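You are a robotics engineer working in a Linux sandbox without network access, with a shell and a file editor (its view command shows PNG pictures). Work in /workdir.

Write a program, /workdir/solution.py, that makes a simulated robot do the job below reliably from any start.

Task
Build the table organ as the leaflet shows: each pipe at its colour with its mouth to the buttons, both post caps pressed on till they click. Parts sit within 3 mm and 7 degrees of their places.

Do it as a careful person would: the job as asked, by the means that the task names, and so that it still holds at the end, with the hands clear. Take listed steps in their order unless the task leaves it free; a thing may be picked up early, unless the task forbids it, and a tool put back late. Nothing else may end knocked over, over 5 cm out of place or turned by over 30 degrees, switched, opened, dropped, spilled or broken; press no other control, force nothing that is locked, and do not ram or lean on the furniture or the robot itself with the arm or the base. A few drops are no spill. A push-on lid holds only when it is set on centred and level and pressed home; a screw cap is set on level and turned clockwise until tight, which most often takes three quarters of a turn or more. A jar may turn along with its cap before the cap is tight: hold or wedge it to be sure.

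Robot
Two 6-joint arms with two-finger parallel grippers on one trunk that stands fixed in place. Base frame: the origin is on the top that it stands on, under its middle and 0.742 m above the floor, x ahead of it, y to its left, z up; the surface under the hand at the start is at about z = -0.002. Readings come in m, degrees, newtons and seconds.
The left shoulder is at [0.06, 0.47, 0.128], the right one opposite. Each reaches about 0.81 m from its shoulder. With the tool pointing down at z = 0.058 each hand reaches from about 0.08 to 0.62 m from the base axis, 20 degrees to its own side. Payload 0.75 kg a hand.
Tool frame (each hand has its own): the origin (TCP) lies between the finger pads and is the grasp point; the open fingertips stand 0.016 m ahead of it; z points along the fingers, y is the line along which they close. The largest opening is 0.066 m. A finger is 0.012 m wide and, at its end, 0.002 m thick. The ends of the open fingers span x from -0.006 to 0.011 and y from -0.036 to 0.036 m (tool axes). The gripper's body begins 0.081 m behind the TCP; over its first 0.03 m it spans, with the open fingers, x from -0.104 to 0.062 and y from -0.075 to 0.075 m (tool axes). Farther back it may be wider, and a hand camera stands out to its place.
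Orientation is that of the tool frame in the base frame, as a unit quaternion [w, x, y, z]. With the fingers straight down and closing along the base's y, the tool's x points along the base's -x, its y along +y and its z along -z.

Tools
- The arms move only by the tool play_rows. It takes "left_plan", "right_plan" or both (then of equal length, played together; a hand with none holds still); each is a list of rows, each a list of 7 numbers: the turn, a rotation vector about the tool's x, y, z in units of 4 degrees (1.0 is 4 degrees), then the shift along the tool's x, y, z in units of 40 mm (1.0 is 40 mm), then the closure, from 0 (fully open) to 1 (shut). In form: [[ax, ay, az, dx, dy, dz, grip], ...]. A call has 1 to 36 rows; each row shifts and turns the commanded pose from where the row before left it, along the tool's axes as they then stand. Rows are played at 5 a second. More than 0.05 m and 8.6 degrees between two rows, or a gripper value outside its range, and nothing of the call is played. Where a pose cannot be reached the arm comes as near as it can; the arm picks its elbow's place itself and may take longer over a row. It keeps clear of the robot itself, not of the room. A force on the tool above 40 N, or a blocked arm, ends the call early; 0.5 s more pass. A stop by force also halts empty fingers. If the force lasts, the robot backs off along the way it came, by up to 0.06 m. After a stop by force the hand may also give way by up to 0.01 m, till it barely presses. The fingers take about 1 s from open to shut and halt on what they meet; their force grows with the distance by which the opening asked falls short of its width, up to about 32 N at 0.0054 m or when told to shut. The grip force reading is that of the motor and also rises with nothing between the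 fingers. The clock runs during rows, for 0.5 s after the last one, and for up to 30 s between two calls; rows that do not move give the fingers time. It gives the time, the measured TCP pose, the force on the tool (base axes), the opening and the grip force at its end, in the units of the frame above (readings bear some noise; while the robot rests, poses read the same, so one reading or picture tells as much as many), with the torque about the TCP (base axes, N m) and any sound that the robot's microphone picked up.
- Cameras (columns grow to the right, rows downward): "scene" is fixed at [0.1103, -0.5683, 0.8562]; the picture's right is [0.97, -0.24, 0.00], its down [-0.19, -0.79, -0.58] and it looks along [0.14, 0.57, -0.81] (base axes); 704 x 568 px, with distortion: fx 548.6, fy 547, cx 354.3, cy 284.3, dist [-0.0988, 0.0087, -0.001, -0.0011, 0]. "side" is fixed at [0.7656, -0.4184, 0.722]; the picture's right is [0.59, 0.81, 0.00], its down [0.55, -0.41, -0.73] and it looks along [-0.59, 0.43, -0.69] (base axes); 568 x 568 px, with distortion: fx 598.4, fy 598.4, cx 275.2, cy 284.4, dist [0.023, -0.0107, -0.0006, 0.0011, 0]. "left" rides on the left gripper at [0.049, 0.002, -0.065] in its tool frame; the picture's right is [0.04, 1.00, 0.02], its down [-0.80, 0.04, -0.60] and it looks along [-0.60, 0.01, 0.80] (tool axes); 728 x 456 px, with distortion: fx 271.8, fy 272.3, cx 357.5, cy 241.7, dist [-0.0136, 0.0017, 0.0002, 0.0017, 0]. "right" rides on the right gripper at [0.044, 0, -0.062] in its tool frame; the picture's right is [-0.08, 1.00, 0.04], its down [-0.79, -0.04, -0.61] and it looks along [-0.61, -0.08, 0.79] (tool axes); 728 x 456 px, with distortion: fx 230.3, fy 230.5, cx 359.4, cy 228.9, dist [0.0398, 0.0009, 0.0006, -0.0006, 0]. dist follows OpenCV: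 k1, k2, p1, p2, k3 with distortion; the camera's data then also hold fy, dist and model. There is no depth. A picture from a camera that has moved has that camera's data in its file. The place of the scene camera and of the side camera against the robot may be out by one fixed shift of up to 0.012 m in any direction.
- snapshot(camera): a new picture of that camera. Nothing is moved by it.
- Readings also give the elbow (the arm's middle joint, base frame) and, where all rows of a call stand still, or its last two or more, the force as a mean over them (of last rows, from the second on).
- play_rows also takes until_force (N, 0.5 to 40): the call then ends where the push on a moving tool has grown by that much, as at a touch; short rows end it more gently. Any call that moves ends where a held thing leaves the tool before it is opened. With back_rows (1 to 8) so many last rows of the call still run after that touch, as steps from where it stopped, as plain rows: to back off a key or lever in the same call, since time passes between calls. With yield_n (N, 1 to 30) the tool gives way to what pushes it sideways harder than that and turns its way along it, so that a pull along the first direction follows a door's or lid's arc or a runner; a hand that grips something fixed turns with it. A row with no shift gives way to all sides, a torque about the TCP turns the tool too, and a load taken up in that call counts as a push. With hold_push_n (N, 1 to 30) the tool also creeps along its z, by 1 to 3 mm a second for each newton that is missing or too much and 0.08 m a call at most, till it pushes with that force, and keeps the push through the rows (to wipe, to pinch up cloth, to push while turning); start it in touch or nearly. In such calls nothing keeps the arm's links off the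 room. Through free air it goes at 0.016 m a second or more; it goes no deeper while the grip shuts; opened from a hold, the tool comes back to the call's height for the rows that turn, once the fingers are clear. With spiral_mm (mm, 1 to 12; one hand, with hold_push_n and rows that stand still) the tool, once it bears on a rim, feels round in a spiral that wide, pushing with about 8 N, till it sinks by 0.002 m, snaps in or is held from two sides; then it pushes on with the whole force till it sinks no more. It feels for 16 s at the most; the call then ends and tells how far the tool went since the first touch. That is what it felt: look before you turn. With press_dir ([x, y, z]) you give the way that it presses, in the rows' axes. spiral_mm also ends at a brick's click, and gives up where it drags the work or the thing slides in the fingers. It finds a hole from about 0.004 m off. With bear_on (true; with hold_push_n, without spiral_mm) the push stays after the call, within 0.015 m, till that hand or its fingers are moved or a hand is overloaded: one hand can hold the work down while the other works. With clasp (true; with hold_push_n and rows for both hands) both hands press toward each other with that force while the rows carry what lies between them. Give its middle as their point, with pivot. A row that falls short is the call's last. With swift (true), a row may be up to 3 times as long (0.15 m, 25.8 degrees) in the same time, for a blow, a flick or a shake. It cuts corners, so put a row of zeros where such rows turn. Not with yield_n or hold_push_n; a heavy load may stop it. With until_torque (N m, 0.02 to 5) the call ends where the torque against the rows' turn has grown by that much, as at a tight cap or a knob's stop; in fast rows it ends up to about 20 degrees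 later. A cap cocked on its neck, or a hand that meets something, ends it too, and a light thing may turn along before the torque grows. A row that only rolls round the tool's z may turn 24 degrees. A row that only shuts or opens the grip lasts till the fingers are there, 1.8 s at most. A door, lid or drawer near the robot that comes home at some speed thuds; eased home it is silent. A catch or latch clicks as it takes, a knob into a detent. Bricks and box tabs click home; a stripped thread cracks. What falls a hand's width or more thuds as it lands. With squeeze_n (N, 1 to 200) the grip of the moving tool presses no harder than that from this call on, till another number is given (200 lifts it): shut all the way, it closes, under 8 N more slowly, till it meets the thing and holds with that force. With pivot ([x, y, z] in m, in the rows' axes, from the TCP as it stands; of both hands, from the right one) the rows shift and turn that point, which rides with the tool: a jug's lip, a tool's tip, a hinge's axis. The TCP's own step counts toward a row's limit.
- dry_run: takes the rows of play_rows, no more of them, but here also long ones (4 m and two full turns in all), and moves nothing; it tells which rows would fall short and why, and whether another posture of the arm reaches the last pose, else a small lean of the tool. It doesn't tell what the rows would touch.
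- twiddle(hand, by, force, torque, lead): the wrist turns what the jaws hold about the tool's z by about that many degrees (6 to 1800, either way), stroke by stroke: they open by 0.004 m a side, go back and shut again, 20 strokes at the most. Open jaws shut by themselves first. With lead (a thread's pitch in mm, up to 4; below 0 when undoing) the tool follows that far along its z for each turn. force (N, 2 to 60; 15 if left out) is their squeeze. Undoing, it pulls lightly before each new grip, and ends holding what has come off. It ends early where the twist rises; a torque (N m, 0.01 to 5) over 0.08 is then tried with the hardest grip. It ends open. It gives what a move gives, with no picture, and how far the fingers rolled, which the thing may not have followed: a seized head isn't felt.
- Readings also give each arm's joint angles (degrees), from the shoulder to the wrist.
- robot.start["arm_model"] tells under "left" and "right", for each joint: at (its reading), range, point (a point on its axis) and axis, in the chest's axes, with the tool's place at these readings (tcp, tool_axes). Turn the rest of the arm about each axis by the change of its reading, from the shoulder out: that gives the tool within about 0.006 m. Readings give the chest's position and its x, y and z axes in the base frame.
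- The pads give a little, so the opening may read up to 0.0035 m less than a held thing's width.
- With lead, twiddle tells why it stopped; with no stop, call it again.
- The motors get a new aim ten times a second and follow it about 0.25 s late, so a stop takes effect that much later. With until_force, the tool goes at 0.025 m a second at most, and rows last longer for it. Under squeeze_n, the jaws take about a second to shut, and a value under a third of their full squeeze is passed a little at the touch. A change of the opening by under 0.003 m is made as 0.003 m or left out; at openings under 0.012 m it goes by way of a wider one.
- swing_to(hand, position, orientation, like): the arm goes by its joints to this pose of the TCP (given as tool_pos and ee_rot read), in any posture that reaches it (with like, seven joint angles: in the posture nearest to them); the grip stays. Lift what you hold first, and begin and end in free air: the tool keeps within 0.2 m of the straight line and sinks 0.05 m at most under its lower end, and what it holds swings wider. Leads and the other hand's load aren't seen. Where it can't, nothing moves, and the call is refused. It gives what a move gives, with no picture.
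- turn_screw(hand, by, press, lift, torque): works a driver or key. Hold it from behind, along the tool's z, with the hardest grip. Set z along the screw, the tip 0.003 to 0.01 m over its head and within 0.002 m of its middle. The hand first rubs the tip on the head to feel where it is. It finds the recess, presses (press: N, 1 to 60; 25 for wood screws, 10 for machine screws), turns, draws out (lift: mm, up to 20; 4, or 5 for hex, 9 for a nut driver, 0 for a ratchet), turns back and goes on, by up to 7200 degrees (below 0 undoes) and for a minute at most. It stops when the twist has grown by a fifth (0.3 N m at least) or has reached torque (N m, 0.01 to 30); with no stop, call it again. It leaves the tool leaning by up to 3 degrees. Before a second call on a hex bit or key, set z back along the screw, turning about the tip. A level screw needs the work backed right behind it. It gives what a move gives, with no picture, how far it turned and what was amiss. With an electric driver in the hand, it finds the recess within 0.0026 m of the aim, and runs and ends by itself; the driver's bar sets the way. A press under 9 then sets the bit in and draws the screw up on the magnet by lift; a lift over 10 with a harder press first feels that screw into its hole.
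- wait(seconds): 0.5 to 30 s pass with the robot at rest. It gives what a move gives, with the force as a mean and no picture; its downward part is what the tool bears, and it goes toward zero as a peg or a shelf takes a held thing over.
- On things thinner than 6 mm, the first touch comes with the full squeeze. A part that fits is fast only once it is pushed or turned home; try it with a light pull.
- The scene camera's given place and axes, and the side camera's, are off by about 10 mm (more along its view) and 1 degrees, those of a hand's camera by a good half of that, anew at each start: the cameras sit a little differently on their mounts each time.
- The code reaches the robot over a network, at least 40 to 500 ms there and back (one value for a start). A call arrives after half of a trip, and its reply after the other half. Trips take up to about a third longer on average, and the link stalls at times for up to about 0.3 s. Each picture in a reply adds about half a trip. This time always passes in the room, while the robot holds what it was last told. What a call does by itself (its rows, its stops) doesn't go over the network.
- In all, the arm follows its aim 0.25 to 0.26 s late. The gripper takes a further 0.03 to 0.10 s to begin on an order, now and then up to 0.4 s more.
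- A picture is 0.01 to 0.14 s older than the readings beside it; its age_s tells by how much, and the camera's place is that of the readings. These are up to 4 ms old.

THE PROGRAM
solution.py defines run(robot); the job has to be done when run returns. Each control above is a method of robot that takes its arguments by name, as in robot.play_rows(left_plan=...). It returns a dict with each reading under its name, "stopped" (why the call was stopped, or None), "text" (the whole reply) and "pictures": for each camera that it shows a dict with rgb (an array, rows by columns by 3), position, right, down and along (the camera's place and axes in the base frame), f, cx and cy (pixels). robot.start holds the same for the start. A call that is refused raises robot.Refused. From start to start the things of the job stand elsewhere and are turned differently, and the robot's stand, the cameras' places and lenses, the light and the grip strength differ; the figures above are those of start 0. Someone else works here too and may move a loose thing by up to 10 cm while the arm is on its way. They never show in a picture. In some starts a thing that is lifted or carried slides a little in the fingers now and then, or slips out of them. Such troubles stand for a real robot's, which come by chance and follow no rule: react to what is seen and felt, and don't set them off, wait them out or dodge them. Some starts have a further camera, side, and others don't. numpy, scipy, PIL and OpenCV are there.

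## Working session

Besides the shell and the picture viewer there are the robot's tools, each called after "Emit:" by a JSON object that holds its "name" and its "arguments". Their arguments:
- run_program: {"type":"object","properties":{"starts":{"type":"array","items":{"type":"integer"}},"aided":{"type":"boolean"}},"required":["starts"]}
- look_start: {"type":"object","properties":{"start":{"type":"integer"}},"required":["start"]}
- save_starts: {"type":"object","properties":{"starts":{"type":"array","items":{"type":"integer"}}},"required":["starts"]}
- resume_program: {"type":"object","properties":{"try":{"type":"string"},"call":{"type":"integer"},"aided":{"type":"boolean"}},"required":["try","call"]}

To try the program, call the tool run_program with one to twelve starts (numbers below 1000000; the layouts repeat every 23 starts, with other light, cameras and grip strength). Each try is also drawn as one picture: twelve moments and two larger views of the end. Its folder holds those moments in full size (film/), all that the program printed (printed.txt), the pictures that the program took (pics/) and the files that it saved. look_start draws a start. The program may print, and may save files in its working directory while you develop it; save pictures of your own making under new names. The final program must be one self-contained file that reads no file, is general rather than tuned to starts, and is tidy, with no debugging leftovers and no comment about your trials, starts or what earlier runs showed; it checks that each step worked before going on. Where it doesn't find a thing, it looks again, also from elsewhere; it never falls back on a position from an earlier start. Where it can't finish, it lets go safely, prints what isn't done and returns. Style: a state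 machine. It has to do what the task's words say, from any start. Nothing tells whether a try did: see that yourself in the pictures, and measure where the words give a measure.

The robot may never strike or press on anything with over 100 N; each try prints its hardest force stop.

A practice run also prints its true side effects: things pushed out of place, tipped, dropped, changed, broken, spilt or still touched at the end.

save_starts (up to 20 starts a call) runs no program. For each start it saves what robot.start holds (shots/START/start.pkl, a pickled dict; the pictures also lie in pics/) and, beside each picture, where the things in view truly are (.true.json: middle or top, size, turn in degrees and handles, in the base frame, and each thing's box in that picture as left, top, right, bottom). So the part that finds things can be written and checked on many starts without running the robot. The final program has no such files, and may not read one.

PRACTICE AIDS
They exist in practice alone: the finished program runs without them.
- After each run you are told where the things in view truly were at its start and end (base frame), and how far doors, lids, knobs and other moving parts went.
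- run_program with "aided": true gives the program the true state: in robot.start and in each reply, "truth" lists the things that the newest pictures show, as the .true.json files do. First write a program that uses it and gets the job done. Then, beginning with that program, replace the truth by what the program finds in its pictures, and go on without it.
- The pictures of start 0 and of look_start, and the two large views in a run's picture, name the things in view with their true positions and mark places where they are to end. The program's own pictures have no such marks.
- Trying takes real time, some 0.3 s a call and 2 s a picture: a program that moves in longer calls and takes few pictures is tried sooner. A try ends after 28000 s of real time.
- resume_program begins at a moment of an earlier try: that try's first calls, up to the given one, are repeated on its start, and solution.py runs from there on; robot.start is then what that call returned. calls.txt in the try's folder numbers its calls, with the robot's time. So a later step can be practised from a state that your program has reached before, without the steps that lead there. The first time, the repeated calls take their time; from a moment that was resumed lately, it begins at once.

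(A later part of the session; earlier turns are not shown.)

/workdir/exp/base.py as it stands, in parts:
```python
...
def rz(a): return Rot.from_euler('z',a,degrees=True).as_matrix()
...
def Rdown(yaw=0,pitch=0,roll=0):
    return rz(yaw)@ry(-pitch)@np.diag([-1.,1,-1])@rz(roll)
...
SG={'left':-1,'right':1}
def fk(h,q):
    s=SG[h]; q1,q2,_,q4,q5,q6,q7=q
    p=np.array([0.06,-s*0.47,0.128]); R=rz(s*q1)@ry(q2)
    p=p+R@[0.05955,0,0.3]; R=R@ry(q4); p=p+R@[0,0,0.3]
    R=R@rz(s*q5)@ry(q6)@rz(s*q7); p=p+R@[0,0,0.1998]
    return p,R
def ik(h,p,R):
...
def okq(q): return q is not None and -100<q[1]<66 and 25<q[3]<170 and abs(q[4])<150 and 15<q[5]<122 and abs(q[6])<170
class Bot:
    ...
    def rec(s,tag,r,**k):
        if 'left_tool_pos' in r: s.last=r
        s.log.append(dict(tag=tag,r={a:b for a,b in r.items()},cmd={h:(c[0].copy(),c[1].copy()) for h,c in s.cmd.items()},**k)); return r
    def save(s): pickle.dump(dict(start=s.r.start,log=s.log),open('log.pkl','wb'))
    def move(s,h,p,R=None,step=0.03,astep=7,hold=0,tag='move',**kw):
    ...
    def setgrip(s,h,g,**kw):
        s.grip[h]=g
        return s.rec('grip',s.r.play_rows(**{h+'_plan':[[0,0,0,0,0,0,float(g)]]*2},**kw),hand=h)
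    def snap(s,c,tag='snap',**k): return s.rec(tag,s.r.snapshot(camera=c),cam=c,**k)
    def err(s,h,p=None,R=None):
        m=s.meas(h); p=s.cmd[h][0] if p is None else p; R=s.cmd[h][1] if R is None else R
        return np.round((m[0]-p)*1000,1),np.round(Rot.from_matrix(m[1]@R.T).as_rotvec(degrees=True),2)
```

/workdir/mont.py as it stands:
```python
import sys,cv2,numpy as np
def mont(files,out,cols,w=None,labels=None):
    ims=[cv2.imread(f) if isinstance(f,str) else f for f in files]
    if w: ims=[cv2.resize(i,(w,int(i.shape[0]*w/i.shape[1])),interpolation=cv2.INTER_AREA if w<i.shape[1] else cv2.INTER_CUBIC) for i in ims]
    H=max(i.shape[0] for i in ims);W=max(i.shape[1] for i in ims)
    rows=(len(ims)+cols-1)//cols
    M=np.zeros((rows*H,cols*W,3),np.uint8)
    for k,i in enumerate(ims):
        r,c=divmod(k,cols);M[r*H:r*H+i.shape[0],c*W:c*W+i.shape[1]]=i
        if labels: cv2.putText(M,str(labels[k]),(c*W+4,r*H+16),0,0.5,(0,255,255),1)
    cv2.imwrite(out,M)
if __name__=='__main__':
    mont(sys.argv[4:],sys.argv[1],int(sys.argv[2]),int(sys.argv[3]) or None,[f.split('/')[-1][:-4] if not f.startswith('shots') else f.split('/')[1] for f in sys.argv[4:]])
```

```bash
cd /workdir; cat >> exp/base.py <<'E'
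def frame(robot):
    P=np.array([t['centre'] for t in robot.start['truth'] if 'tipped' in t['name']]); P=P[np.argsort(P[:,1])]
    c=(P[1]+P[6])/2; d=P[6]-P[1]; yaw=np.degrees(np.arctan2(d[1],d[0]))-90
    c[2]=[t['foot_top_z'][0] for t in robot.start['truth'] if 'tipped' in t['name']][0]
    return c,yaw
BODY=np.array([[0,0,.016],[0,.036,.016],[0,-.036,.016],[.06,0,-.05],[-.104,.025,-.08],[-.104,-.025,-.08],[.06,.075,-.08],[.06,-.075,-.08],[-.03,.075,-.08],[-.03,-.075,-.08]])
def jmove(b,h,p,R):
    q0=ik(h,*b.cmd[h]); q1=ik(h,p,R); n=int(np.ceil(np.abs(q1-q0).sum()/7))+1
    return jpath(b,h,[q0+(q1-q0)*(i+1)/n for i in range(n)])
def jpath(b,h,qs,tag='move',**kw):
    rows=[]; p0,R0=b.cmd[h]
    for q in qs:
        p,R=fk(h,q); rows.append([*map(float,Rot.from_matrix(R0.T@R).as_rotvec(degrees=True)/4),*map(float,R0.T@(p-p0)/.04),float(b.grip[h])]); p0,R0=p,R
    b.cmd[h]=(p0,R0)
    for i in range(0,len(rows),36):
        r=b.rec(tag,b.r.play_rows(**{h+'_plan':rows[i:i+36]},**kw),hand=h)
        if r['stopped']: print('STOPPED',r['stopped'])
    return r
E
cat > exp/e2.py <<'E'
def run(robot):
    b=Bot(robot); c,yaw=frame(robot); rng=np.random.default_rng(1)
    for h in SG: b.move(h,(0.22,-SG[h]*0.36,0.27),Rdown())
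    for h in SG:
        for g in (0,0.33,0.66,1.0):
            b.setgrip(h,g); b.snap(h,'finger')
        poses=[]
        while len(poses)<22:
            R=Rdown(SG[h]*rng.uniform(0,90),rng.uniform(-15,55),rng.uniform(-180,180))
            t=c+rz(yaw)@[-0.06,0,0.04]; a=np.radians(rng.uniform(14,24)); d=rng.uniform(.17,.3)
            p=t-R@(np.array([.047,0,-.063])+d*np.array([-np.sin(a),0,np.cos(a)]))
            q=ik(h,p,R)
            if not okq(q): continue
            B=(BODY@R.T+p-c)@rz(yaw)
            if B[:,2].min()<0.13 or B[:,0].max()>0.13 or ((B[:,2]<.22)&(np.abs(B[:,1])>.13)&(B[:,0]>-.07)).any() or (p-R[:,2]*.2)[2]<.28: continue
            poses.append((q[6],p,R))
        poses.sort(key=lambda x:x[0])
        for _,p,R in poses:
            jmove(b,h,p,R); b.snap(h,'view')
        p=c+rz(yaw)@[-0.04,-SG[h]*0.03,0.15]; R=Rdown(SG[h]*50,5,SG[h]*50)
        jmove(b,h,p,R); q=ik(h,p,R); b.snap(h,'back')
        for j in (0,1,3,4,5,6):
            for s in (1,-1):
                d=np.zeros(7); d[j]=s*3
                jpath(b,h,[q+d*f for f in (.5,1,1,.75,.5,.25,0)]); b.snap(h,'back',j=j,s=s)
        d=np.array([1,-1,0,-1,1,1,1])*2.0
        for k in range(8):
            q=ik(h,p+np.array([.0004,.0003,0])*k,R)
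            jpath(b,h,[q+d*f for f in (.5,1,.75,.5,.25,0)]); print(h,'approach',*b.err(h))
        d=np.array([.6,1.2,0,-1.2,.5,.5,.6])*1.6
        for k in range(8):
            q=ik(h,p+np.array([.0004,.0003,0])*k,R)
            jpath(b,h,[q+d*(-1)**i*f for i,f in enumerate(np.linspace(1,0.2,12))]+[q]); print(h,'dither',*b.err(h))
        b.move(h,p+[0,0,.08],Rdown(SG[h]*50,20,SG[h]*50))
        b.move(h,(0.22,-SG[h]*0.36,0.27),Rdown())
    b.save()
E
cat exp/base.py exp/e2.py > solution.py
```

```text
(no output)
```

Emit:
{"name": "run_program", "arguments": {"starts": [0,1,2], "aided": true}}

```text
start 0: the program crashed; ended at 114 s after 59 calls; force stops 0; side effects: none; picture: runs/005_start0/film.png
truly, at the start (base frame, m): pipe rack middle [0.191, -0.02, 0.017], turned 97.0 degrees; red tipped pipe middle [0.405, -0.258, 0.093], turned 1.0 degrees; organ button middle [0.257, 0.171, 0.023], turned 63.0 degrees; orange tipped pipe middle [0.353, 0.232, 0.085], turned -168.0 degrees; organ button middle [0.293, 0.224, 0.023], turned 120.0 degrees; yellow tipped pipe middle [0.41, -0.309, 0.078], turned -168.0 degrees; organ button middle [0.267, 0.297, 0.023], turned 39.0 degrees; green tipped pipe middle [0.359, 0.181, 0.074], turned 96.0 degrees; organ button middle [0.216, 0.301, 0.023], turned 67.0 degrees; teal tipped pipe middle [0.415, -0.359, 0.068], turned 96.0 degrees; organ button middle [0.323, -0.183, 0.023], turned 158.0 degrees; blue tipped pipe middle [0.343, 0.334, 0.063], turned 96.0 degrees; organ button middle [0.28, -0.235, 0.023], turned -154.0 degrees; purple tipped pipe middle [0.348, 0.283, 0.058], turned 0.0 degrees; organ button middle [0.283, -0.329, 0.023], turned -65.0 degrees; white tipped pipe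 middle [0.393, -0.178, 0.055], turned 92.0 degrees
truly, at the end (base frame, m): pipe rack middle [0.191, -0.02, 0.017], turned 97.0 degrees; red tipped pipe middle [0.405, -0.258, 0.093], turned 1.0 degrees; organ button middle [0.257, 0.171, 0.023], turned 63.0 degrees; orange tipped pipe middle [0.353, 0.232, 0.085], turned -168.0 degrees; organ button middle [0.293, 0.224, 0.023], turned 120.0 degrees; yellow tipped pipe middle [0.41, -0.309, 0.078], turned -168.0 degrees; organ button middle [0.267, 0.297, 0.023], turned 39.0 degrees; green tipped pipe middle [0.359, 0.181, 0.074], turned 96.0 degrees; organ button middle [0.216, 0.301, 0.023], turned 67.0 degrees; teal tipped pipe middle [0.415, -0.359, 0.068], turned 96.0 degrees; organ button middle [0.323, -0.183, 0.023], turned 158.0 degrees; blue tipped pipe middle [0.343, 0.334, 0.063], turned 96.0 degrees; organ button middle [0.28, -0.235, 0.023], turned -154.0 degrees; purple tipped pipe middle [0.348, 0.283, 0.058], turned 0.0 degrees; organ button middle [0.283, -0.329, 0.023], turned -65.0 degrees; white tipped pipe middle [0.393, -0.178, 0.055], turned 92.0 degrees
Traceback (most recent call last):
  File "solution.py", line 100, in run
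    jpath(b,h,[q+d*f for f in (.5,1,1,.75,.5,.25,0)]); b.snap(h,'back',j=j,s=s)
                                                       ~~~~~~^^^^^^^^^^^^^^^^^^
TypeError: Bot.snap() got multiple values for argument 's'

start 1: the program crashed; ended at 130 s after 59 calls; force stops 0; side effects: none; picture: runs/005_start1/film.png
truly, at the start (base frame, m): pipe rack middle [0.236, -0.04, 0.018], turned 85.0 degrees; red tipped pipe middle [0.431, -0.404, 0.098], turned -82.0 degrees; organ button middle [0.35, 0.179, 0.024], turned -50.0 degrees; orange tipped pipe middle [0.407, 0.33, 0.089], turned 7.0 degrees; organ button middle [0.27, 0.237, 0.024], turned -169.0 degrees; yellow tipped pipe middle [0.429, -0.35, 0.082], turned 92.0 degrees; organ button middle [0.352, 0.289, 0.024], turned -105.0 degrees; green tipped pipe middle [0.426, -0.242, 0.078], turned -4.0 degrees; organ button middle [0.262, 0.378, 0.017], turned -139.0 degrees; teal tipped pipe middle [0.41, 0.222, 0.071], turned 92.0 degrees; organ button middle [0.364, -0.273, 0.024], turned -137.0 degrees; blue tipped pipe middle [0.412, 0.168, 0.066], turned -90.0 degrees; organ button middle [0.365, -0.317, 0.024], turned 141.0 degrees; purple tipped pipe middle [0.408, 0.276, 0.061], turned 92.0 degrees; organ button middle [0.345, -0.355, 0.024], turned -100.0 degrees; white tipped pipe middle [0.427, -0.296, 0.058], turned -92.0 degrees
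truly, at the end (base frame, m): pipe rack middle [0.236, -0.04, 0.018], turned 85.0 degrees; red tipped pipe middle [0.431, -0.404, 0.098], turned -82.0 degrees; organ button middle [0.35, 0.179, 0.024], turned -50.0 degrees; orange tipped pipe middle [0.407, 0.33, 0.089], turned 7.0 degrees; organ button middle [0.27, 0.237, 0.024], turned -169.0 degrees; yellow tipped pipe middle [0.429, -0.35, 0.082], turned 92.0 degrees; organ button middle [0.352, 0.289, 0.024], turned -105.0 degrees; green tipped pipe middle [0.426, -0.242, 0.078], turned -4.0 degrees; organ button middle [0.262, 0.378, 0.017], turned -139.0 degrees; teal tipped pipe middle [0.41, 0.222, 0.071], turned 92.0 degrees; organ button middle [0.364, -0.273, 0.024], turned -137.0 degrees; blue tipped pipe middle [0.412, 0.168, 0.066], turned -90.0 degrees; organ button middle [0.365, -0.317, 0.024], turned 141.0 degrees; purple tipped pipe middle [0.408, 0.276, 0.061], turned 92.0 degrees; organ button middle [0.345, -0.355, 0.024], turned -100.0 degrees; white tipped pipe middle [0.427, -0.296, 0.058], turned -92.0 degrees
Traceback (most recent call last):
  File "solution.py", line 100, in run
    jpath(b,h,[q+d*f for f in (.5,1,1,.75,.5,.25,0)]); b.snap(h,'back',j=j,s=s)
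                                                       ~~~~~~^^^^^^^^^^^^^^^^^^
TypeError: Bot.snap() got multiple values for argument 's'

start 2: the program crashed; ended at 121 s after 59 calls; force stops 0; side effects: none; picture: runs/005_start2/film.png
truly, at the start (base frame, m): pipe rack middle [0.222, -0.031, 0.014], turned 103.0 degrees; red tipped pipe middle [0.467, -0.234, 0.093], turned 103.0 degrees; organ button middle [0.281, 0.217, 0.02], turned -175.0 degrees; orange tipped pipe middle [0.325, 0.364, 0.084], turned 17.0 degrees; organ button middle [0.247, 0.236, 0.02], turned -141.0 degrees; yellow tipped pipe middle [0.337, 0.312, 0.077], turned 10.0 degrees; organ button middle [0.235, 0.288, 0.02], turned -70.0 degrees; green tipped pipe middle [0.362, 0.21, 0.073], turned 109.0 degrees; organ button middle [0.223, 0.339, 0.02], turned -77.0 degrees; teal tipped pipe middle [0.455, -0.183, 0.067], turned -72.0 degrees; organ button middle [0.422, -0.176, 0.02], turned 15.0 degrees; blue tipped pipe middle [0.492, -0.337, 0.061], turned -173.0 degrees; organ button middle [0.405, -0.224, 0.02], turned -154.0 degrees; purple tipped pipe middle [0.48, -0.285, 0.056], turned 14.0 degrees; organ button middle [0.429, -0.278, 0.02], turned 155.0 degrees; white tipped pipe middle [0.35, 0.261, 0.053], turned -73.0 degrees
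truly, at the end (base frame, m): pipe rack middle [0.222, -0.031, 0.014], turned 103.0 degrees; red tipped pipe middle [0.467, -0.234, 0.093], turned 103.0 degrees; organ button middle [0.281, 0.217, 0.02], turned -175.0 degrees; orange tipped pipe middle [0.325, 0.364, 0.084], turned 17.0 degrees; organ button middle [0.247, 0.236, 0.02], turned -141.0 degrees; yellow tipped pipe middle [0.337, 0.312, 0.077], turned 10.0 degrees; organ button middle [0.235, 0.288, 0.02], turned -70.0 degrees; green tipped pipe middle [0.362, 0.21, 0.073], turned 109.0 degrees; organ button middle [0.223, 0.339, 0.02], turned -77.0 degrees; teal tipped pipe middle [0.455, -0.183, 0.067], turned -72.0 degrees; organ button middle [0.422, -0.176, 0.02], turned 15.0 degrees; blue tipped pipe middle [0.492, -0.337, 0.061], turned -173.0 degrees; organ button middle [0.405, -0.224, 0.02], turned -154.0 degrees; purple tipped pipe middle [0.48, -0.285, 0.056], turned 14.0 degrees; organ button middle [0.429, -0.278, 0.02], turned 155.0 degrees; white tipped pipe middle [0.35, 0.261, 0.053], turned -73.0 degrees
Traceback (most recent call last):
  File "solution.py", line 100, in run
    jpath(b,h,[q+d*f for f in (.5,1,1,.75,.5,.25,0)]); b.snap(h,'back',j=j,s=s)
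                                                       ~~~~~~^^^^^^^^^^^^^^^^^^
TypeError: Bot.snap() got multiple values for argument 's'
```

```bash
cd /workdir; ls runs
```

```text
002_start1
003_start0
004_start0
005_start0
005_start1
005_start2
```

```bash
cd /workdir; sed -i "s/j=j,s=s/j=j,sg=s/" exp/e2.py
cat > exp/mock.py <<'E'
import sys,pickle,json,runpy,numpy as np
class M:
    class Refused(Exception): pass
    def __init__(s,n):
        s.start=pickle.load(open(f'/workdir/shots/{n}/start.pkl','rb')); s.start['truth']=json.load(open(f'/workdir/shots/{n}/pics/000_left.true.json'))['things']
    def play_rows(s,**k):
        for h in('left_plan','right_plan'):
            for r in k.get(h,[]):
                assert np.linalg.norm(r[:3])*4<=8.6 and np.linalg.norm(r[3:6])*.04<=.05,r
        return s.start
    def __getattr__(s,n): return lambda **k: s.start
import os; os.chdir('/workdir/tmp')
runpy.run_path('/workdir/solution.py')['run'](M(int(sys.argv[1])))
E
cat exp/base.py exp/e2.py > solution.py; for s in 0 1 2; do python3 exp/mock.py $s | tail -1; done
```

```text
right dither [ -24.8 -102.1   78.6] [-4.65  4.    0.46]
right dither [-63.2 -82.3  78.4] [-4.87  4.12  0.46]
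right dither [ -65.5 -137.7  100.5] [-4.87  4.12  0.35]
```

Emit:
{"name": "run_program", "arguments": {"starts": [0,1,2], "aided": true}}

```text
start 0: the program ran to its end; ended at 368 s after 197 calls; force stops 0; side effects: none; picture: runs/006_start0/film.png
truly, at the start (base frame, m): pipe rack middle [0.191, -0.02, 0.017], turned 97.0 degrees; red tipped pipe middle [0.405, -0.258, 0.093], turned 1.0 degrees; organ button middle [0.257, 0.171, 0.023], turned 63.0 degrees; orange tipped pipe middle [0.353, 0.232, 0.085], turned -168.0 degrees; organ button middle [0.293, 0.224, 0.023], turned 120.0 degrees; yellow tipped pipe middle [0.41, -0.309, 0.078], turned -168.0 degrees; organ button middle [0.267, 0.297, 0.023], turned 39.0 degrees; green tipped pipe middle [0.359, 0.181, 0.074], turned 96.0 degrees; organ button middle [0.216, 0.301, 0.023], turned 67.0 degrees; teal tipped pipe middle [0.415, -0.359, 0.068], turned 96.0 degrees; organ button middle [0.323, -0.183, 0.023], turned 158.0 degrees; blue tipped pipe middle [0.343, 0.334, 0.063], turned 96.0 degrees; organ button middle [0.28, -0.235, 0.023], turned -154.0 degrees; purple tipped pipe middle [0.348, 0.283, 0.058], turned 0.0 degrees; organ button middle [0.283, -0.329, 0.023], turned -65.0 degrees; white tipped pipe middle [0.393, -0.178, 0.055], turned 92.0 degrees
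truly, at the end (base frame, m): pipe rack middle [0.191, -0.02, 0.017], turned 97.0 degrees; red tipped pipe middle [0.405, -0.258, 0.093], turned 1.0 degrees; organ button middle [0.257, 0.171, 0.023], turned 63.0 degrees; orange tipped pipe middle [0.353, 0.232, 0.085], turned -168.0 degrees; organ button middle [0.293, 0.224, 0.023], turned 120.0 degrees; yellow tipped pipe middle [0.41, -0.309, 0.078], turned -168.0 degrees; organ button middle [0.267, 0.297, 0.023], turned 39.0 degrees; green tipped pipe middle [0.359, 0.181, 0.074], turned 96.0 degrees; organ button middle [0.216, 0.301, 0.023], turned 67.0 degrees; teal tipped pipe middle [0.415, -0.359, 0.068], turned 96.0 degrees; organ button middle [0.323, -0.183, 0.023], turned 158.0 degrees; blue tipped pipe middle [0.343, 0.334, 0.063], turned 96.0 degrees; organ button middle [0.28, -0.235, 0.023], turned -154.0 degrees; purple tipped pipe middle [0.348, 0.283, 0.058], turned 0.0 degrees; organ button middle [0.283, -0.329, 0.023], turned -65.0 degrees; white tipped pipe middle [0.393, -0.178, 0.055], turned 92.0 degrees
left approach [-1.3 -1.1  4.9] [-0.65 -0.22  0.22]
left approach [-0.2 -3.2  6.4] [-0.87 -0.22  0.1 ]
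left approach [-2.6 -4.2  5.7] [-0.75 -0.22 -0.01]
left approach [-1.4 -2.7  5.3] [-0.53  0.01  0.1 ]
left approach [-1.  -3.3  5. ] [-0.53 -0.22 -0.01]
left approach [-0.5 -1.9  6.6] [-0.53 -0.11  0.1 ]
left approach [-0.8 -2.1  5.8] [-0.65 -0.22  0.22]
left approach [-1.3 -1.2  6. ] [-0.87 -0.1   0.21]
left dither [ 2.1 -0.3 -2.5] [0.5  0.36 0.23]
left dither [-1.2  0.6 -5.7] [0.84 0.59 0.35]
left dither [ 1.  -0.9 -1.3] [0.27 0.13 0.35]
left dither [ 0.8  0.8 -4.3] [0.85 0.35 0.13]
left dither [-0.7  0.7 -3.8] [0.73 0.47 0.12]
left dither [ 0.7 -0.6 -4.7] [0.39 0.24 0.12]
left dither [ 2.1 -0.5 -2. ] [0.27 0.12 0.12]
left dither [ 0.   0.5 -7. ] [0.84 0.36 0.36]
right approach [-2.9  2.9  2.3] [ 0.41 -0.22 -0.11]
right approach [-1.3  3.2  4.9] [ 0.53 -0.22 -0.22]
right approach [-3.6  3.9  5.9] [ 0.64 -0.46  0.12]
right approach [-3.2  3.4  5.2] [ 0.41 -0.22  0.  ]
right approach [-3.3  3.4  3.6] [0.18 0.   0.12]
right approach [-2.1  1.8  5.4] [ 0.65 -0.33 -0.22]
right approach [-2.2  2.6  4.6] [ 0.64 -0.22 -0.1 ]
right approach [-3.4  2.5  2.2] [0.07 0.   0.  ]
right dither [-0.7  1.3 -7.7] [-0.85  0.23  0.1 ]
right dither [ 0.1  1.5 -1. ] [-0.38  0.01 -0.24]
right dither [-0.4  1.6 -6.9] [-0.84  0.36 -0.24]
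right dither [-1.4  3.3 -2.1] [-0.39  0.12 -0.01]
right dither [-0.9  2.3 -6.2] [-0.51  0.23 -0.01]
right dither [-0.8  2.2 -0.6] [-0.28 -0.11 -0.01]
right dither [-0.7  2.7 -4.8] [-0.39 -0.11 -0.01]
right dither [-0.9  2.1 -0.9] [-0.28 -0.11 -0.01]

start 1: the program ran to its end; ended at 410 s after 198 calls; force stops 0; side effects: none; picture: runs/006_start1/film.png
truly, at the start (base frame, m): pipe rack middle [0.236, -0.04, 0.018], turned 85.0 degrees; red tipped pipe middle [0.431, -0.404, 0.098], turned -82.0 degrees; organ button middle [0.35, 0.179, 0.024], turned -50.0 degrees; orange tipped pipe middle [0.407, 0.33, 0.089], turned 7.0 degrees; organ button middle [0.27, 0.237, 0.024], turned -169.0 degrees; yellow tipped pipe middle [0.429, -0.35, 0.082], turned 92.0 degrees; organ button middle [0.352, 0.289, 0.024], turned -105.0 degrees; green tipped pipe middle [0.426, -0.242, 0.078], turned -4.0 degrees; organ button middle [0.262, 0.378, 0.017], turned -139.0 degrees; teal tipped pipe middle [0.41, 0.222, 0.071], turned 92.0 degrees; organ button middle [0.364, -0.273, 0.024], turned -137.0 degrees; blue tipped pipe middle [0.412, 0.168, 0.066], turned -90.0 degrees; organ button middle [0.365, -0.317, 0.024], turned 141.0 degrees; purple tipped pipe middle [0.408, 0.276, 0.061], turned 92.0 degrees; organ button middle [0.345, -0.355, 0.024], turned -100.0 degrees; white tipped pipe middle [0.427, -0.296, 0.058], turned -92.0 degrees
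truly, at the end (base frame, m): pipe rack middle [0.236, -0.04, 0.018], turned 85.0 degrees; red tipped pipe middle [0.431, -0.404, 0.098], turned -82.0 degrees; organ button middle [0.35, 0.179, 0.024], turned -50.0 degrees; orange tipped pipe middle [0.407, 0.33, 0.089], turned 7.0 degrees; organ button middle [0.27, 0.237, 0.024], turned -169.0 degrees; yellow tipped pipe middle [0.429, -0.35, 0.082], turned 92.0 degrees; organ button middle [0.352, 0.289, 0.024], turned -105.0 degrees; green tipped pipe middle [0.426, -0.242, 0.078], turned -4.0 degrees; organ button middle [0.262, 0.378, 0.017], turned -139.0 degrees; teal tipped pipe middle [0.41, 0.222, 0.071], turned 92.0 degrees; organ button middle [0.364, -0.273, 0.024], turned -137.0 degrees; blue tipped pipe middle [0.412, 0.168, 0.066], turned -90.0 degrees; organ button middle [0.365, -0.317, 0.024], turned 141.0 degrees; purple tipped pipe middle [0.408, 0.276, 0.061], turned 92.0 degrees; organ button middle [0.345, -0.355, 0.024], turned -100.0 degrees; white tipped pipe middle [0.427, -0.296, 0.058], turned -92.0 degrees
left approach [-1.1 -2.2  3.9] [-0.18  0.23 -0.13]
left approach [-0.6 -1.8 -0.4] [ 0.51  0.57 -0.23]
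left approach [-2.1 -2.4  1.5] [ 0.28  0.34 -0.12]
left approach [ -1.5  -2.7 -10.7] [ 0.85  0.8  -0.12]
left approach [-1.6 -0.2  1. ] [ 0.16  0.46 -0.01]
left approach [-1.  -2.7 -7.2] [ 0.4   0.68 -0.24]
left approach [-3.2 -0.5  1.6] [ 0.28  0.34 -0.23]
left approach [-2.3 -1.7  1.4] [ 0.28  0.45 -0.24]
left dither [ 1.9 -1.  -7.9] [ 0.74  0.46 -0.11]
left dither [-0.5  0.6 -0.9] [ 0.4   0.45 -0.23]
left dither [-0.6 -0.4  2. ] [-0.06  0.22 -0.35]
left dither [-0.2 -1.7 -8.3] [ 0.51  0.57 -0.23]
left dither [-0.   0.7  1.9] [0.39 0.35 0.11]
left dither [-1.  -1.4 -0.5] [ 0.51  0.46 -0.12]
left dither [-0.3  0.1  1.1] [ 0.4   0.45 -0.23]
left dither [-1.4 -0.3 -8.3] [ 1.09  1.03 -0.35]
right approach [-0.6  2.3  7.7] [ 0.64 -0.22 -0.1 ]
right approach [-1.   2.2  8.2] [ 0.3  -0.33 -0.23]
right approach [-0.   2.3  7.7] [ 0.41 -0.34 -0.11]
right approach [-0.1  1.9  7.4] [ 0.64 -0.34 -0.11]
right approach [-0.7  2.   6.6] [ 0.75 -0.34  0.01]
right approach [-0.3  2.3  6.3] [ 0.42 -0.1  -0.22]
right approach [0.5 2.6 5.7] [ 0.76 -0.22 -0.1 ]
right approach [-0.   2.   6.5] [ 0.41 -0.22 -0.11]
right dither [ 1.   0.2 -4.8] [-0.38  0.24 -0.23]
right dither [ 0.9 -0.2 -2.6] [-0.5   0.24 -0.12]
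right dither [ 1.2 -0.7 -5.2] [-0.5   0.36 -0.23]
right dither [ 0.9 -0.8 -1.9] [-0.39  0.46  0.  ]
right dither [ 0.1 -0.6 -5.4] [-0.62  0.47 -0.12]
right dither [-0.  -1.6 -2.3] [-0.73  0.36 -0.24]
right dither [ 1.5 -1.4 -4.9] [-0.5   0.36 -0.23]
right dither [ 2.2 -0.6 -1.3] [-0.27  0.24 -0.11]

start 2: the program ran to its end; ended at 393 s after 198 calls; force stops 0; side effects: none; picture: runs/006_start2/film.png
truly, at the start (base frame, m): pipe rack middle [0.222, -0.031, 0.014], turned 103.0 degrees; red tipped pipe middle [0.467, -0.234, 0.093], turned 103.0 degrees; organ button middle [0.281, 0.217, 0.02], turned -175.0 degrees; orange tipped pipe middle [0.325, 0.364, 0.084], turned 17.0 degrees; organ button middle [0.247, 0.236, 0.02], turned -141.0 degrees; yellow tipped pipe middle [0.337, 0.312, 0.077], turned 10.0 degrees; organ button middle [0.235, 0.288, 0.02], turned -70.0 degrees; green tipped pipe middle [0.362, 0.21, 0.073], turned 109.0 degrees; organ button middle [0.223, 0.339, 0.02], turned -77.0 degrees; teal tipped pipe middle [0.455, -0.183, 0.067], turned -72.0 degrees; organ button middle [0.422, -0.176, 0.02], turned 15.0 degrees; blue tipped pipe middle [0.492, -0.337, 0.061], turned -173.0 degrees; organ button middle [0.405, -0.224, 0.02], turned -154.0 degrees; purple tipped pipe middle [0.48, -0.285, 0.056], turned 14.0 degrees; organ button middle [0.429, -0.278, 0.02], turned 155.0 degrees; white tipped pipe middle [0.35, 0.261, 0.053], turned -73.0 degrees
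truly, at the end (base frame, m): pipe rack middle [0.222, -0.031, 0.014], turned 103.0 degrees; red tipped pipe middle [0.467, -0.234, 0.093], turned 103.0 degrees; organ button middle [0.281, 0.217, 0.02], turned -175.0 degrees; orange tipped pipe middle [0.325, 0.364, 0.084], turned 17.0 degrees; organ button middle [0.247, 0.236, 0.02], turned -141.0 degrees; yellow tipped pipe middle [0.337, 0.312, 0.077], turned 10.0 degrees; organ button middle [0.235, 0.288, 0.02], turned -70.0 degrees; green tipped pipe middle [0.362, 0.21, 0.073], turned 109.0 degrees; organ button middle [0.223, 0.339, 0.02], turned -77.0 degrees; teal tipped pipe middle [0.455, -0.183, 0.067], turned -72.0 degrees; organ button middle [0.422, -0.176, 0.02], turned 15.0 degrees; blue tipped pipe middle [0.492, -0.337, 0.061], turned -173.0 degrees; organ button middle [0.405, -0.224, 0.02], turned -154.0 degrees; purple tipped pipe middle [0.48, -0.285, 0.056], turned 14.0 degrees; organ button middle [0.429, -0.278, 0.02], turned 155.0 degrees; white tipped pipe middle [0.35, 0.261, 0.053], turned -73.0 degrees
left approach [ 1.  -2.7  5.4] [-0.76 -0.33  0.22]
left approach [ 1.3 -2.3  4.8] [-0.75 -0.11 -0.02]
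left approach [ 0.6 -3.   4.5] [-0.64 -0.23 -0.12]
left approach [ 0.1 -2.7  5.6] [-0.65 -0.1   0.21]
left approach [ 0.8 -2.7  5.9] [-0.53 -0.22  0.11]
left approach [ 0.7 -3.3  4.9] [-0.75 -0.34 -0.01]
left approach [ 0.7 -3.6  5.3] [-0.53 -0.22 -0.01]
left approach [ 0.9 -2.4  5.1] [-0.76 -0.1   0.21]
left dither [ 2.3 -0.2 -5.9] [0.39 0.58 0.11]
left dither [ 2.4 -0.3 -5.5] [0.5  0.24 0.12]
left dither [ 3.1 -0.7 -6.6] [0.5  0.24 0.12]
left dither [ 1.8 -0.1 -7.8] [0.73 0.7  0.23]
left dither [ 2.9 -0.8 -5.8] [0.5  0.47 0.23]
left dither [ 2.8  0.3 -5.1] [0.61 0.24 0.24]
left dither [ 2.8 -0.8 -6.5] [0.5  0.24 0.12]
left dither [ 2.3 -1.2 -6.1] [0.39 0.35 0.11]
right approach [-3.1  2.4  5.6] [ 0.41 -0.11  0.12]
right approach [-3.   2.5  5.8] [ 0.41 -0.11 -0.11]
right approach [-3.1  2.5  5.6] [ 0.53 -0.11  0.01]
right approach [-3.1  2.3  4.7] [ 0.4  -0.    0.24]
right approach [-3.   2.7  5. ] [ 0.41  0.01 -0.1 ]
right approach [-2.3  2.6  5.8] [ 0.52 -0.11  0.13]
right approach [-2.5  2.4  5.7] [ 0.53 -0.22 -0.11]
right approach [-2.7  2.3  5.5] [ 0.52 -0.11  0.13]
right dither [-2.   1.2 -5.6] [-0.62  0.34  0.11]
right dither [-1.4 -0.2 -6. ] [-0.74  0.57  0.23]
right dither [-1.9 -0.5 -4.9] [-0.62  0.46  0.11]
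right dither [-1.7 -0.5 -3.8] [-0.51  0.46  0.12]
right dither [-2.4 -0.8 -5. ] [-0.74  0.69  0.12]
right dither [-2.7 -0.3 -5.5] [-0.74  0.57  0.11]
right dither [-0.9 -0.7 -6.2] [-0.74  0.46  0.11]
right dither [-1.6  1.  -6.9] [-0.62  0.46  0.11]
```

```bash
cd /workdir; cat runs/006_start0/printed.txt; head -16 runs/006_start1/printed.txt; cd runs/006_start1/pics; python3 ../../../mont.py ../../../tmp/m1.png 4 400 $(ls *left.png | grep -v 000_ | head -16)
```

```text
left approach [-1.3 -1.1  4.9] [-0.65 -0.22  0.22]
left approach [-0.2 -3.2  6.4] [-0.87 -0.22  0.1 ]
left approach [-2.6 -4.2  5.7] [-0.75 -0.22 -0.01]
left approach [-1.4 -2.7  5.3] [-0.53  0.01  0.1 ]
left approach [-1.  -3.3  5. ] [-0.53 -0.22 -0.01]
left approach [-0.5 -1.9  6.6] [-0.53 -0.11  0.1 ]
left approach [-0.8 -2.1  5.8] [-0.65 -0.22  0.22]
left approach [-1.3 -1.2  6. ] [-0.87 -0.1   0.21]
left dither [ 2.1 -0.3 -2.5] [0.5  0.36 0.23]
left dither [-1.2  0.6 -5.7] [0.84 0.59 0.35]
left dither [ 1.  -0.9 -1.3] [0.27 0.13 0.35]
left dither [ 0.8  0.8 -4.3] [0.85 0.35 0.13]
left dither [-0.7  0.7 -3.8] [0.73 0.47 0.12]
left dither [ 0.7 -0.6 -4.7] [0.39 0.24 0.12]
left dither [ 2.1 -0.5 -2. ] [0.27 0.12 0.12]
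left dither [ 0.   0.5 -7. ] [0.84 0.36 0.36]
right approach [-2.9  2.9  2.3] [ 0.41 -0.22 -0.11]
right approach [-1.3  3.2  4.9] [ 0.53 -0.22 -0.22]
right approach [-3.6  3.9  5.9] [ 0.64 -0.46  0.12]
right approach [-3.2  3.4  5.2] [ 0.41 -0.22  0.  ]
right approach [-3.3  3.4  3.6] [0.18 0.   0.12]
right approach [-2.1  1.8  5.4] [ 0.65 -0.33 -0.22]
right approach [-2.2  2.6  4.6] [ 0.64 -0.22 -0.1 ]
right approach [-3.4  2.5  2.2] [0.07 0.   0.  ]
right dither [-0.7  1.3 -7.7] [-0.85  0.23  0.1 ]
right dither [ 0.1  1.5 -1. ] [-0.38  0.01 -0.24]
right dither [-0.4  1.6 -6.9] [-0.84  0.36 -0.24]
right dither [-1.4  3.3 -2.1] [-0.39  0.12 -0.01]
right dither [-0.9  2.3 -6.2] [-0.51  0.23 -0.01]
right dither [-0.8  2.2 -0.6] [-0.28 -0.11 -0.01]
right dither [-0.7  2.7 -4.8] [-0.39 -0.11 -0.01]
right dither [-0.9  2.1 -0.9] [-0.28 -0.11 -0.01]
left approach [-1.1 -2.2  3.9] [-0.18  0.23 -0.13]
left approach [-0.6 -1.8 -0.4] [ 0.51  0.57 -0.23]
left approach [-2.1 -2.4  1.5] [ 0.28  0.34 -0.12]
left approach [ -1.5  -2.7 -10.7] [ 0.85  0.8  -0.12]
left approach [-1.6 -0.2  1. ] [ 0.16  0.46 -0.01]
left approach [-1.  -2.7 -7.2] [ 0.4   0.68 -0.24]
left approach [-3.2 -0.5  1.6] [ 0.28  0.34 -0.23]
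left approach [-2.3 -1.7  1.4] [ 0.28  0.45 -0.24]
left dither [ 1.9 -1.  -7.9] [ 0.74  0.46 -0.11]
left dither [-0.5  0.6 -0.9] [ 0.4   0.45 -0.23]
left dither [-0.6 -0.4  2. ] [-0.06  0.22 -0.35]
left dither [-0.2 -1.7 -8.3] [ 0.51  0.57 -0.23]
left dither [-0.   0.7  1.9] [0.39 0.35 0.11]
left dither [-1.  -1.4 -0.5] [ 0.51  0.46 -0.12]
left dither [-0.3  0.1  1.1] [ 0.4   0.45 -0.23]
left dither [-1.4 -0.3 -8.3] [ 1.09  1.03 -0.35]
```

View /workdir/tmp/m1.png

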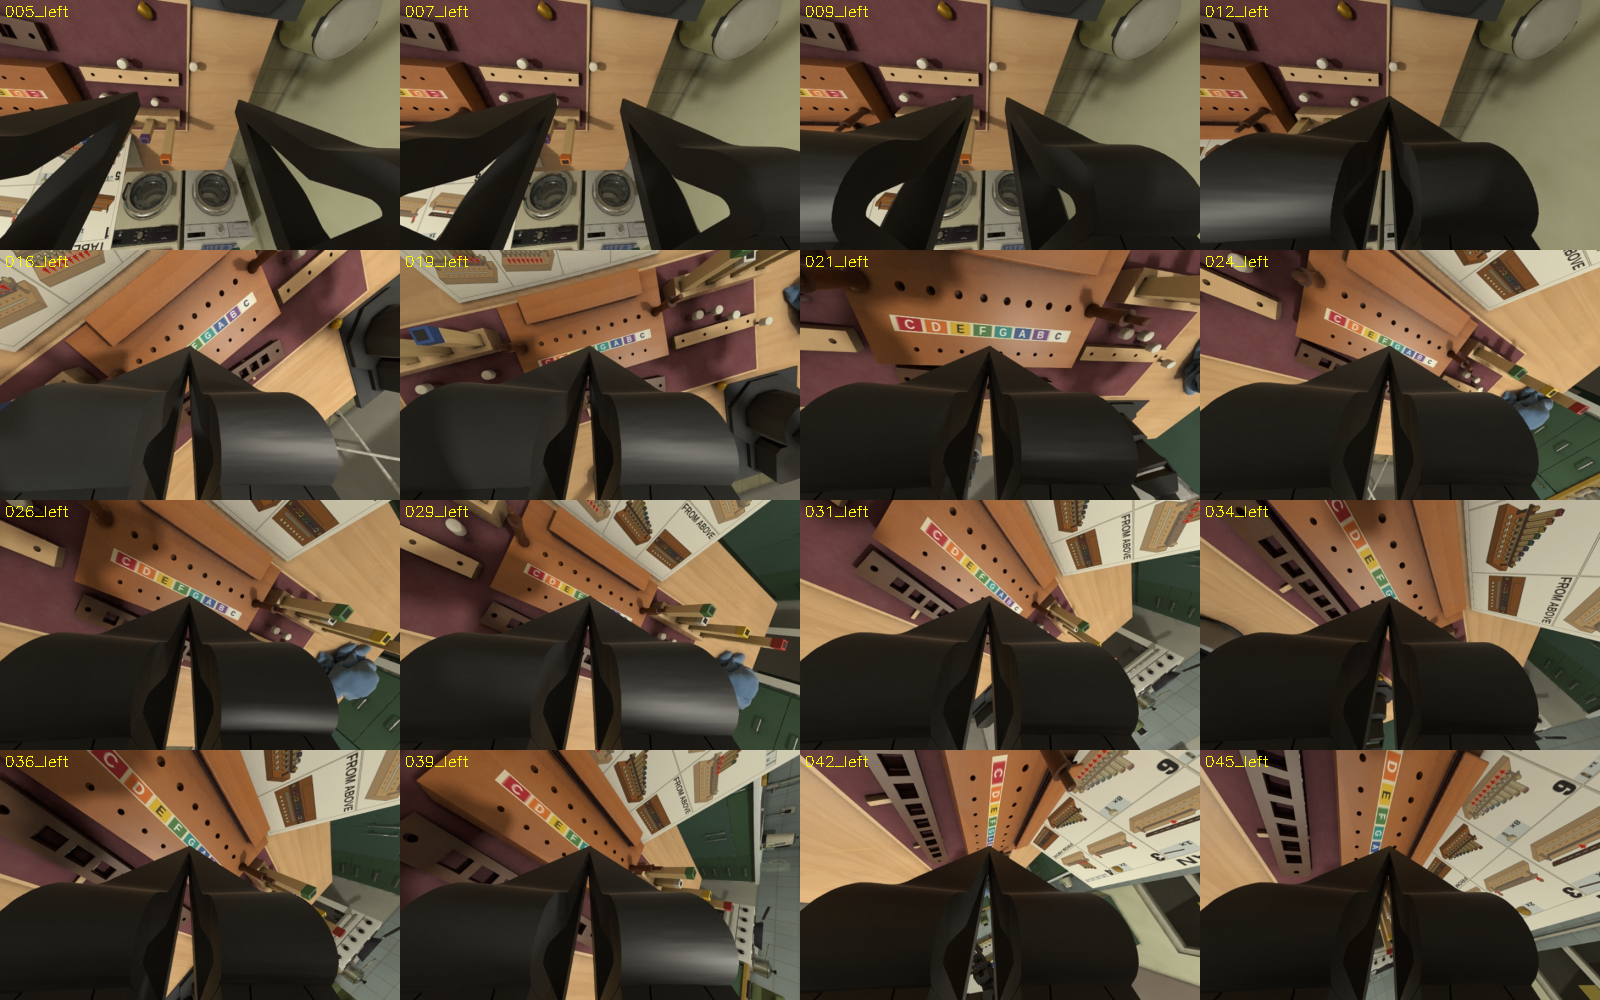

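```bash
cd /workdir; python3 - <<'E'
import cv2,numpy as np
a=cv2.imread('runs/006_start1/pics/021_left.png')[0:220,0:640]
b=cv2.imread('runs/006_start1/pics/042_left.png')[0:220,60:700]
cv2.imwrite('tmp/m1.png',cv2.resize(np.vstack([a,b]),None,fx=2.4,fy=2.4,interpolation=cv2.INTER_CUBIC))
E
```

```text
(no output)
```

View /workdir/tmp/m1.png

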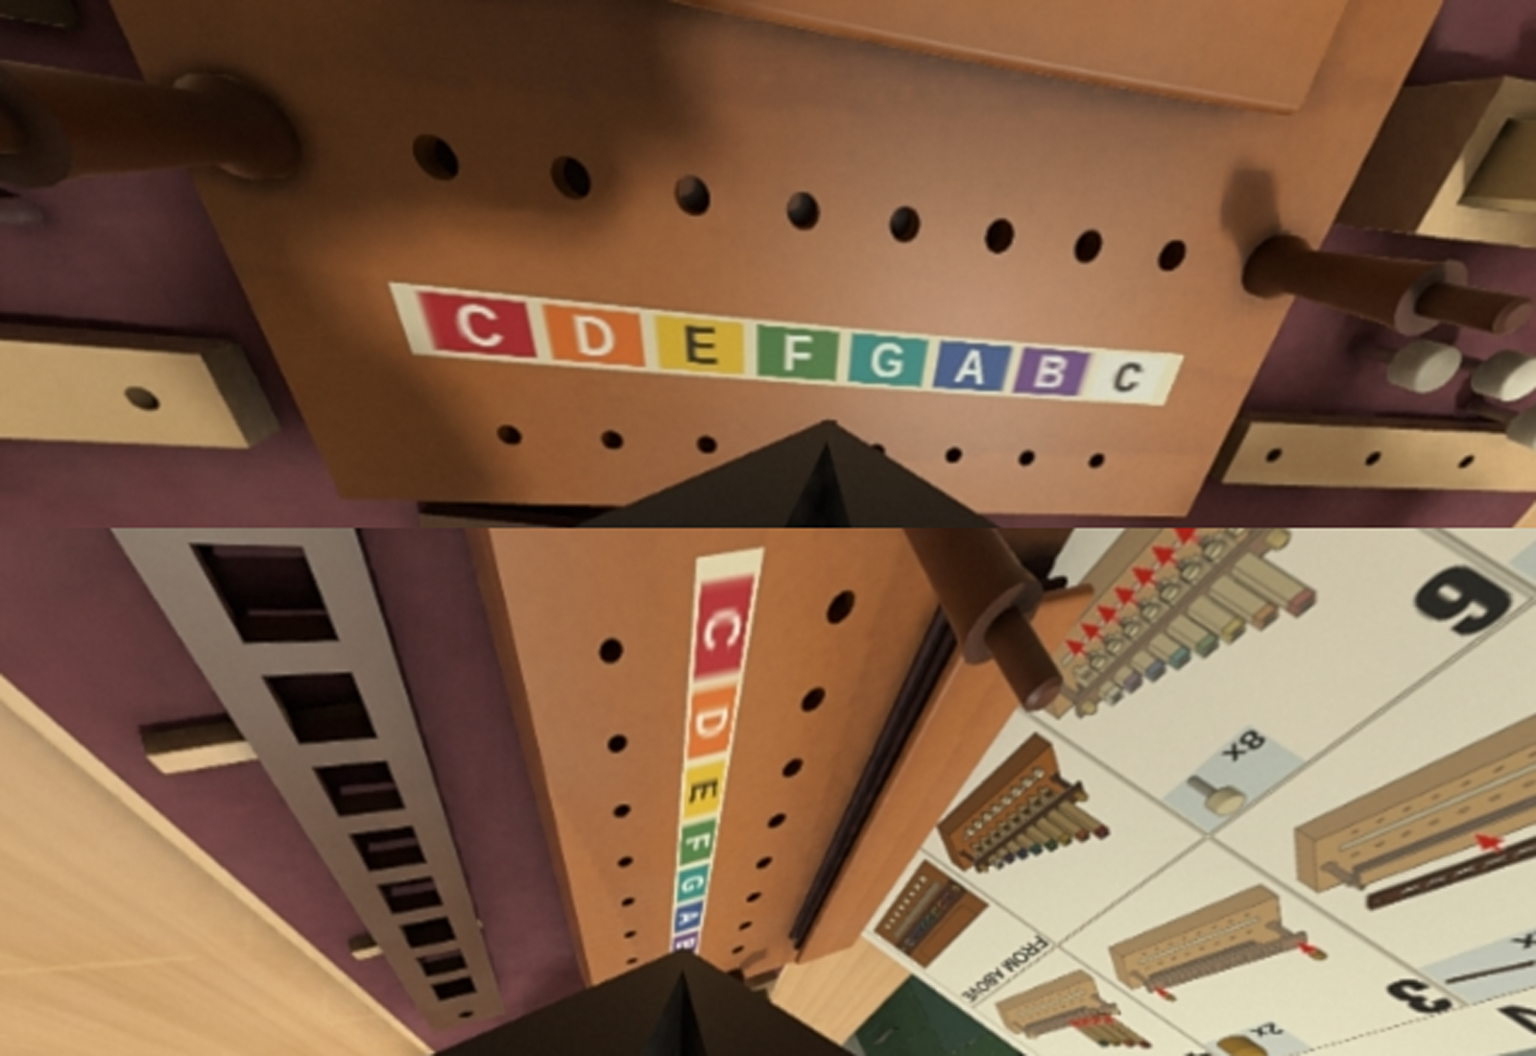

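```bash
cd /workdir; cat > exp/vis0.py <<'E'
import numpy as np, cv2, pickle, sys
from scipy.spatial.transform import Rotation as Rot
from scipy.optimize import least_squares
from scipy import ndimage as ndi
class Cam:
    def __init__(s,p):
        s.rgb=p['rgb']; s.K=np.array([[p['f'],0,p['cx']],[0,p['fy'],p['cy']],[0,0,1]]); s.d=np.array(p['dist'],float)
        s.R=Rot.from_matrix(np.array([p['right'],p['down'],p['along']]).T).as_matrix(); s.t=np.array(p['position'],float); s.R0=s.R.copy(); s.t0=s.t.copy()
    def pc(s,X):
        z=np.maximum(X[...,2],1e-4); x=X[...,0]/z; y=X[...,1]/z; r=np.minimum(x*x+y*y,5); k1,k2,p1,p2,k3=s.d; g=1+r*(k1+r*(k2+r*k3))
        return np.stack([s.K[0,0]*(x*g+2*p1*x*y+p2*(r+2*x*x))+s.K[0,2],s.K[1,1]*(y*g+p1*(r+2*y*y)+2*p2*x*y)+s.K[1,2]],-1)
    def proj(s,X): return s.pc((np.asarray(X,float)-s.t)@s.R)
    def rays(s,uv):
        n=cv2.undistortPointsIter(np.array(uv,float).reshape(-1,1,2),s.K,s.d,None,None,(3,50,1e-9)).reshape(-1,2)
        return np.c_[n,np.ones(len(n))]@s.R.T
    def onz(s,uv,z):
        r=s.rays(uv); return s.t+r*((z-s.t[2])/r[:,2:])
def holes(cam):
    g=cv2.GaussianBlur(cam.rgb[...,0].astype(np.float32),(0,0),0.6)
    bg=cv2.morphologyEx(g,cv2.MORPH_CLOSE,cv2.getStructuringElement(cv2.MORPH_ELLIPSE,(21,21)))
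    r=g/(bg+1); n,l,st,c=cv2.connectedComponentsWithStats(((r<.66)&(bg>50)).astype(np.uint8))
    return np.array([c[i] for i in range(1,n) if 6<st[i,4]<400 and st[i,4]>.5*st[i,2]*st[i,3] and max(st[i,2:4])<3*min(st[i,2:4])])
def load(run):
    d=pickle.load(open(f'/workdir/runs/{run}/log.pkl','rb')); out=[]; last=d['start']
    for e in d['log']:
        if 'left_tool_pos' in e['r']: last=e['r']
        if 'cam' in e:
            c=Cam(e['r']['pictures'][e['cam']]); c.e=e; c.h=e['cam']; c.read=last; c.tag=e['tag']; out.append(c)
    return d,out
E
cat > exp/a1.py <<'E'
from vis0 import *
from base import rz,frame
def model(p,d): 
    y=(np.arange(8)-3.5)*p; return np.r_[np.c_[0*y,y,0*y],np.c_[0*y-d,y,0*y]]
for run in ['006_start0','006_start1','006_start2']:
    d,cams=load(run)
    class R: start=d['start']
    c,yaw=frame(R); sc=d['start']['truth'][0]['size'][0]/.288
    M=model(.028*sc,.068*sc); res=[]
    for cam in cams:
        if cam.tag=='finger': continue
        uv=holes(cam); P=(cam.onz(uv,c[2]+.04)-c)@rz(yaw); k=(np.abs(P[:,1])<.16)&(np.abs(P[:,0]+.06)<.09); uv=uv[k]; P=P[k]
        Z=P[:,0]+1j*P[:,1]; W=M[:,0]+1j*M[:,1]; best=[]
        for i in range(len(Z)):
            for j in range(len(Z)):
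                a=(Z[j]-Z[i])/(W[2]-W[0])
                if abs(abs(a)-1)>.15 or abs(np.angle(a))>.2: continue
                for m in range(16):
                    Q=Z[i]+a*(W-W[m]); D=np.abs(Q[:,None]-Z); best.append((np.exp(-(D.min(1)/.005)**2).sum()-abs(Q.mean()+.06)*30,D))
        if not best: continue
        D=max(best,key=lambda x:x[0])[1]; ok=D.min(1)<.007
        if ok[:8].sum()<3 or ok[8:].sum()<3: continue
        cam.idx=np.where(ok)[0]; cam.uv=uv[D.argmin(1)[ok]]
        def f(x):
            cam.R=Rot.from_rotvec(x[:3]).as_matrix()@rz(yaw).T@cam.R0; cam.t=(cam.t0-c)@rz(yaw)+[.03,0,-.04]+x[3:6]
            return (cam.proj(model(.028*sc,x[6]*sc)[cam.idx])-cam.uv).ravel()
        r=least_squares(f,[0]*6+[.068],loss='soft_l1',f_scale=.3); f(r.x)
        if np.sqrt(np.mean(r.fun**2))<.5: res.append((cam,r.x[6],np.sqrt(np.mean(r.fun**2))))
    print(run,sc,len(res),np.percentile([r[1] for r in res],[10,50,90]),np.median([r[2] for r in res]))
    pickle.dump((sc,c,yaw,[r[0] for r in res]),open(f'/workdir/tmp/{run}.pkl','wb'))
    if run=='006_start1':
        ys,xs=np.meshgrid(np.arange(.16,-.16,-.0002),np.arange(.08,-.11,-.0002)); G=np.stack([xs,ys,0*xs],-1)*sc; ims=[]
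        for cam,_,_ in res:
            if cam.tag!='view': continue
            uv=cam.proj(G).astype(np.float32); im=cv2.remap(cam.rgb,uv[...,0],uv[...,1],cv2.INTER_CUBIC).astype(np.float32); im[(im.max(-1)==0)|(uv[...,1]>190)]=np.nan; ims.append(im)
        im=np.nan_to_num(np.nanmedian(ims,0)).astype(np.uint8); cv2.imwrite('/workdir/tmp/m1.png',im[...,::-1])
E
cd exp; python3 a1.py
```

```text
Still running in the background as job /tmp/bash_jobs.1000/c8ab0c37763e (pid 1432).
```

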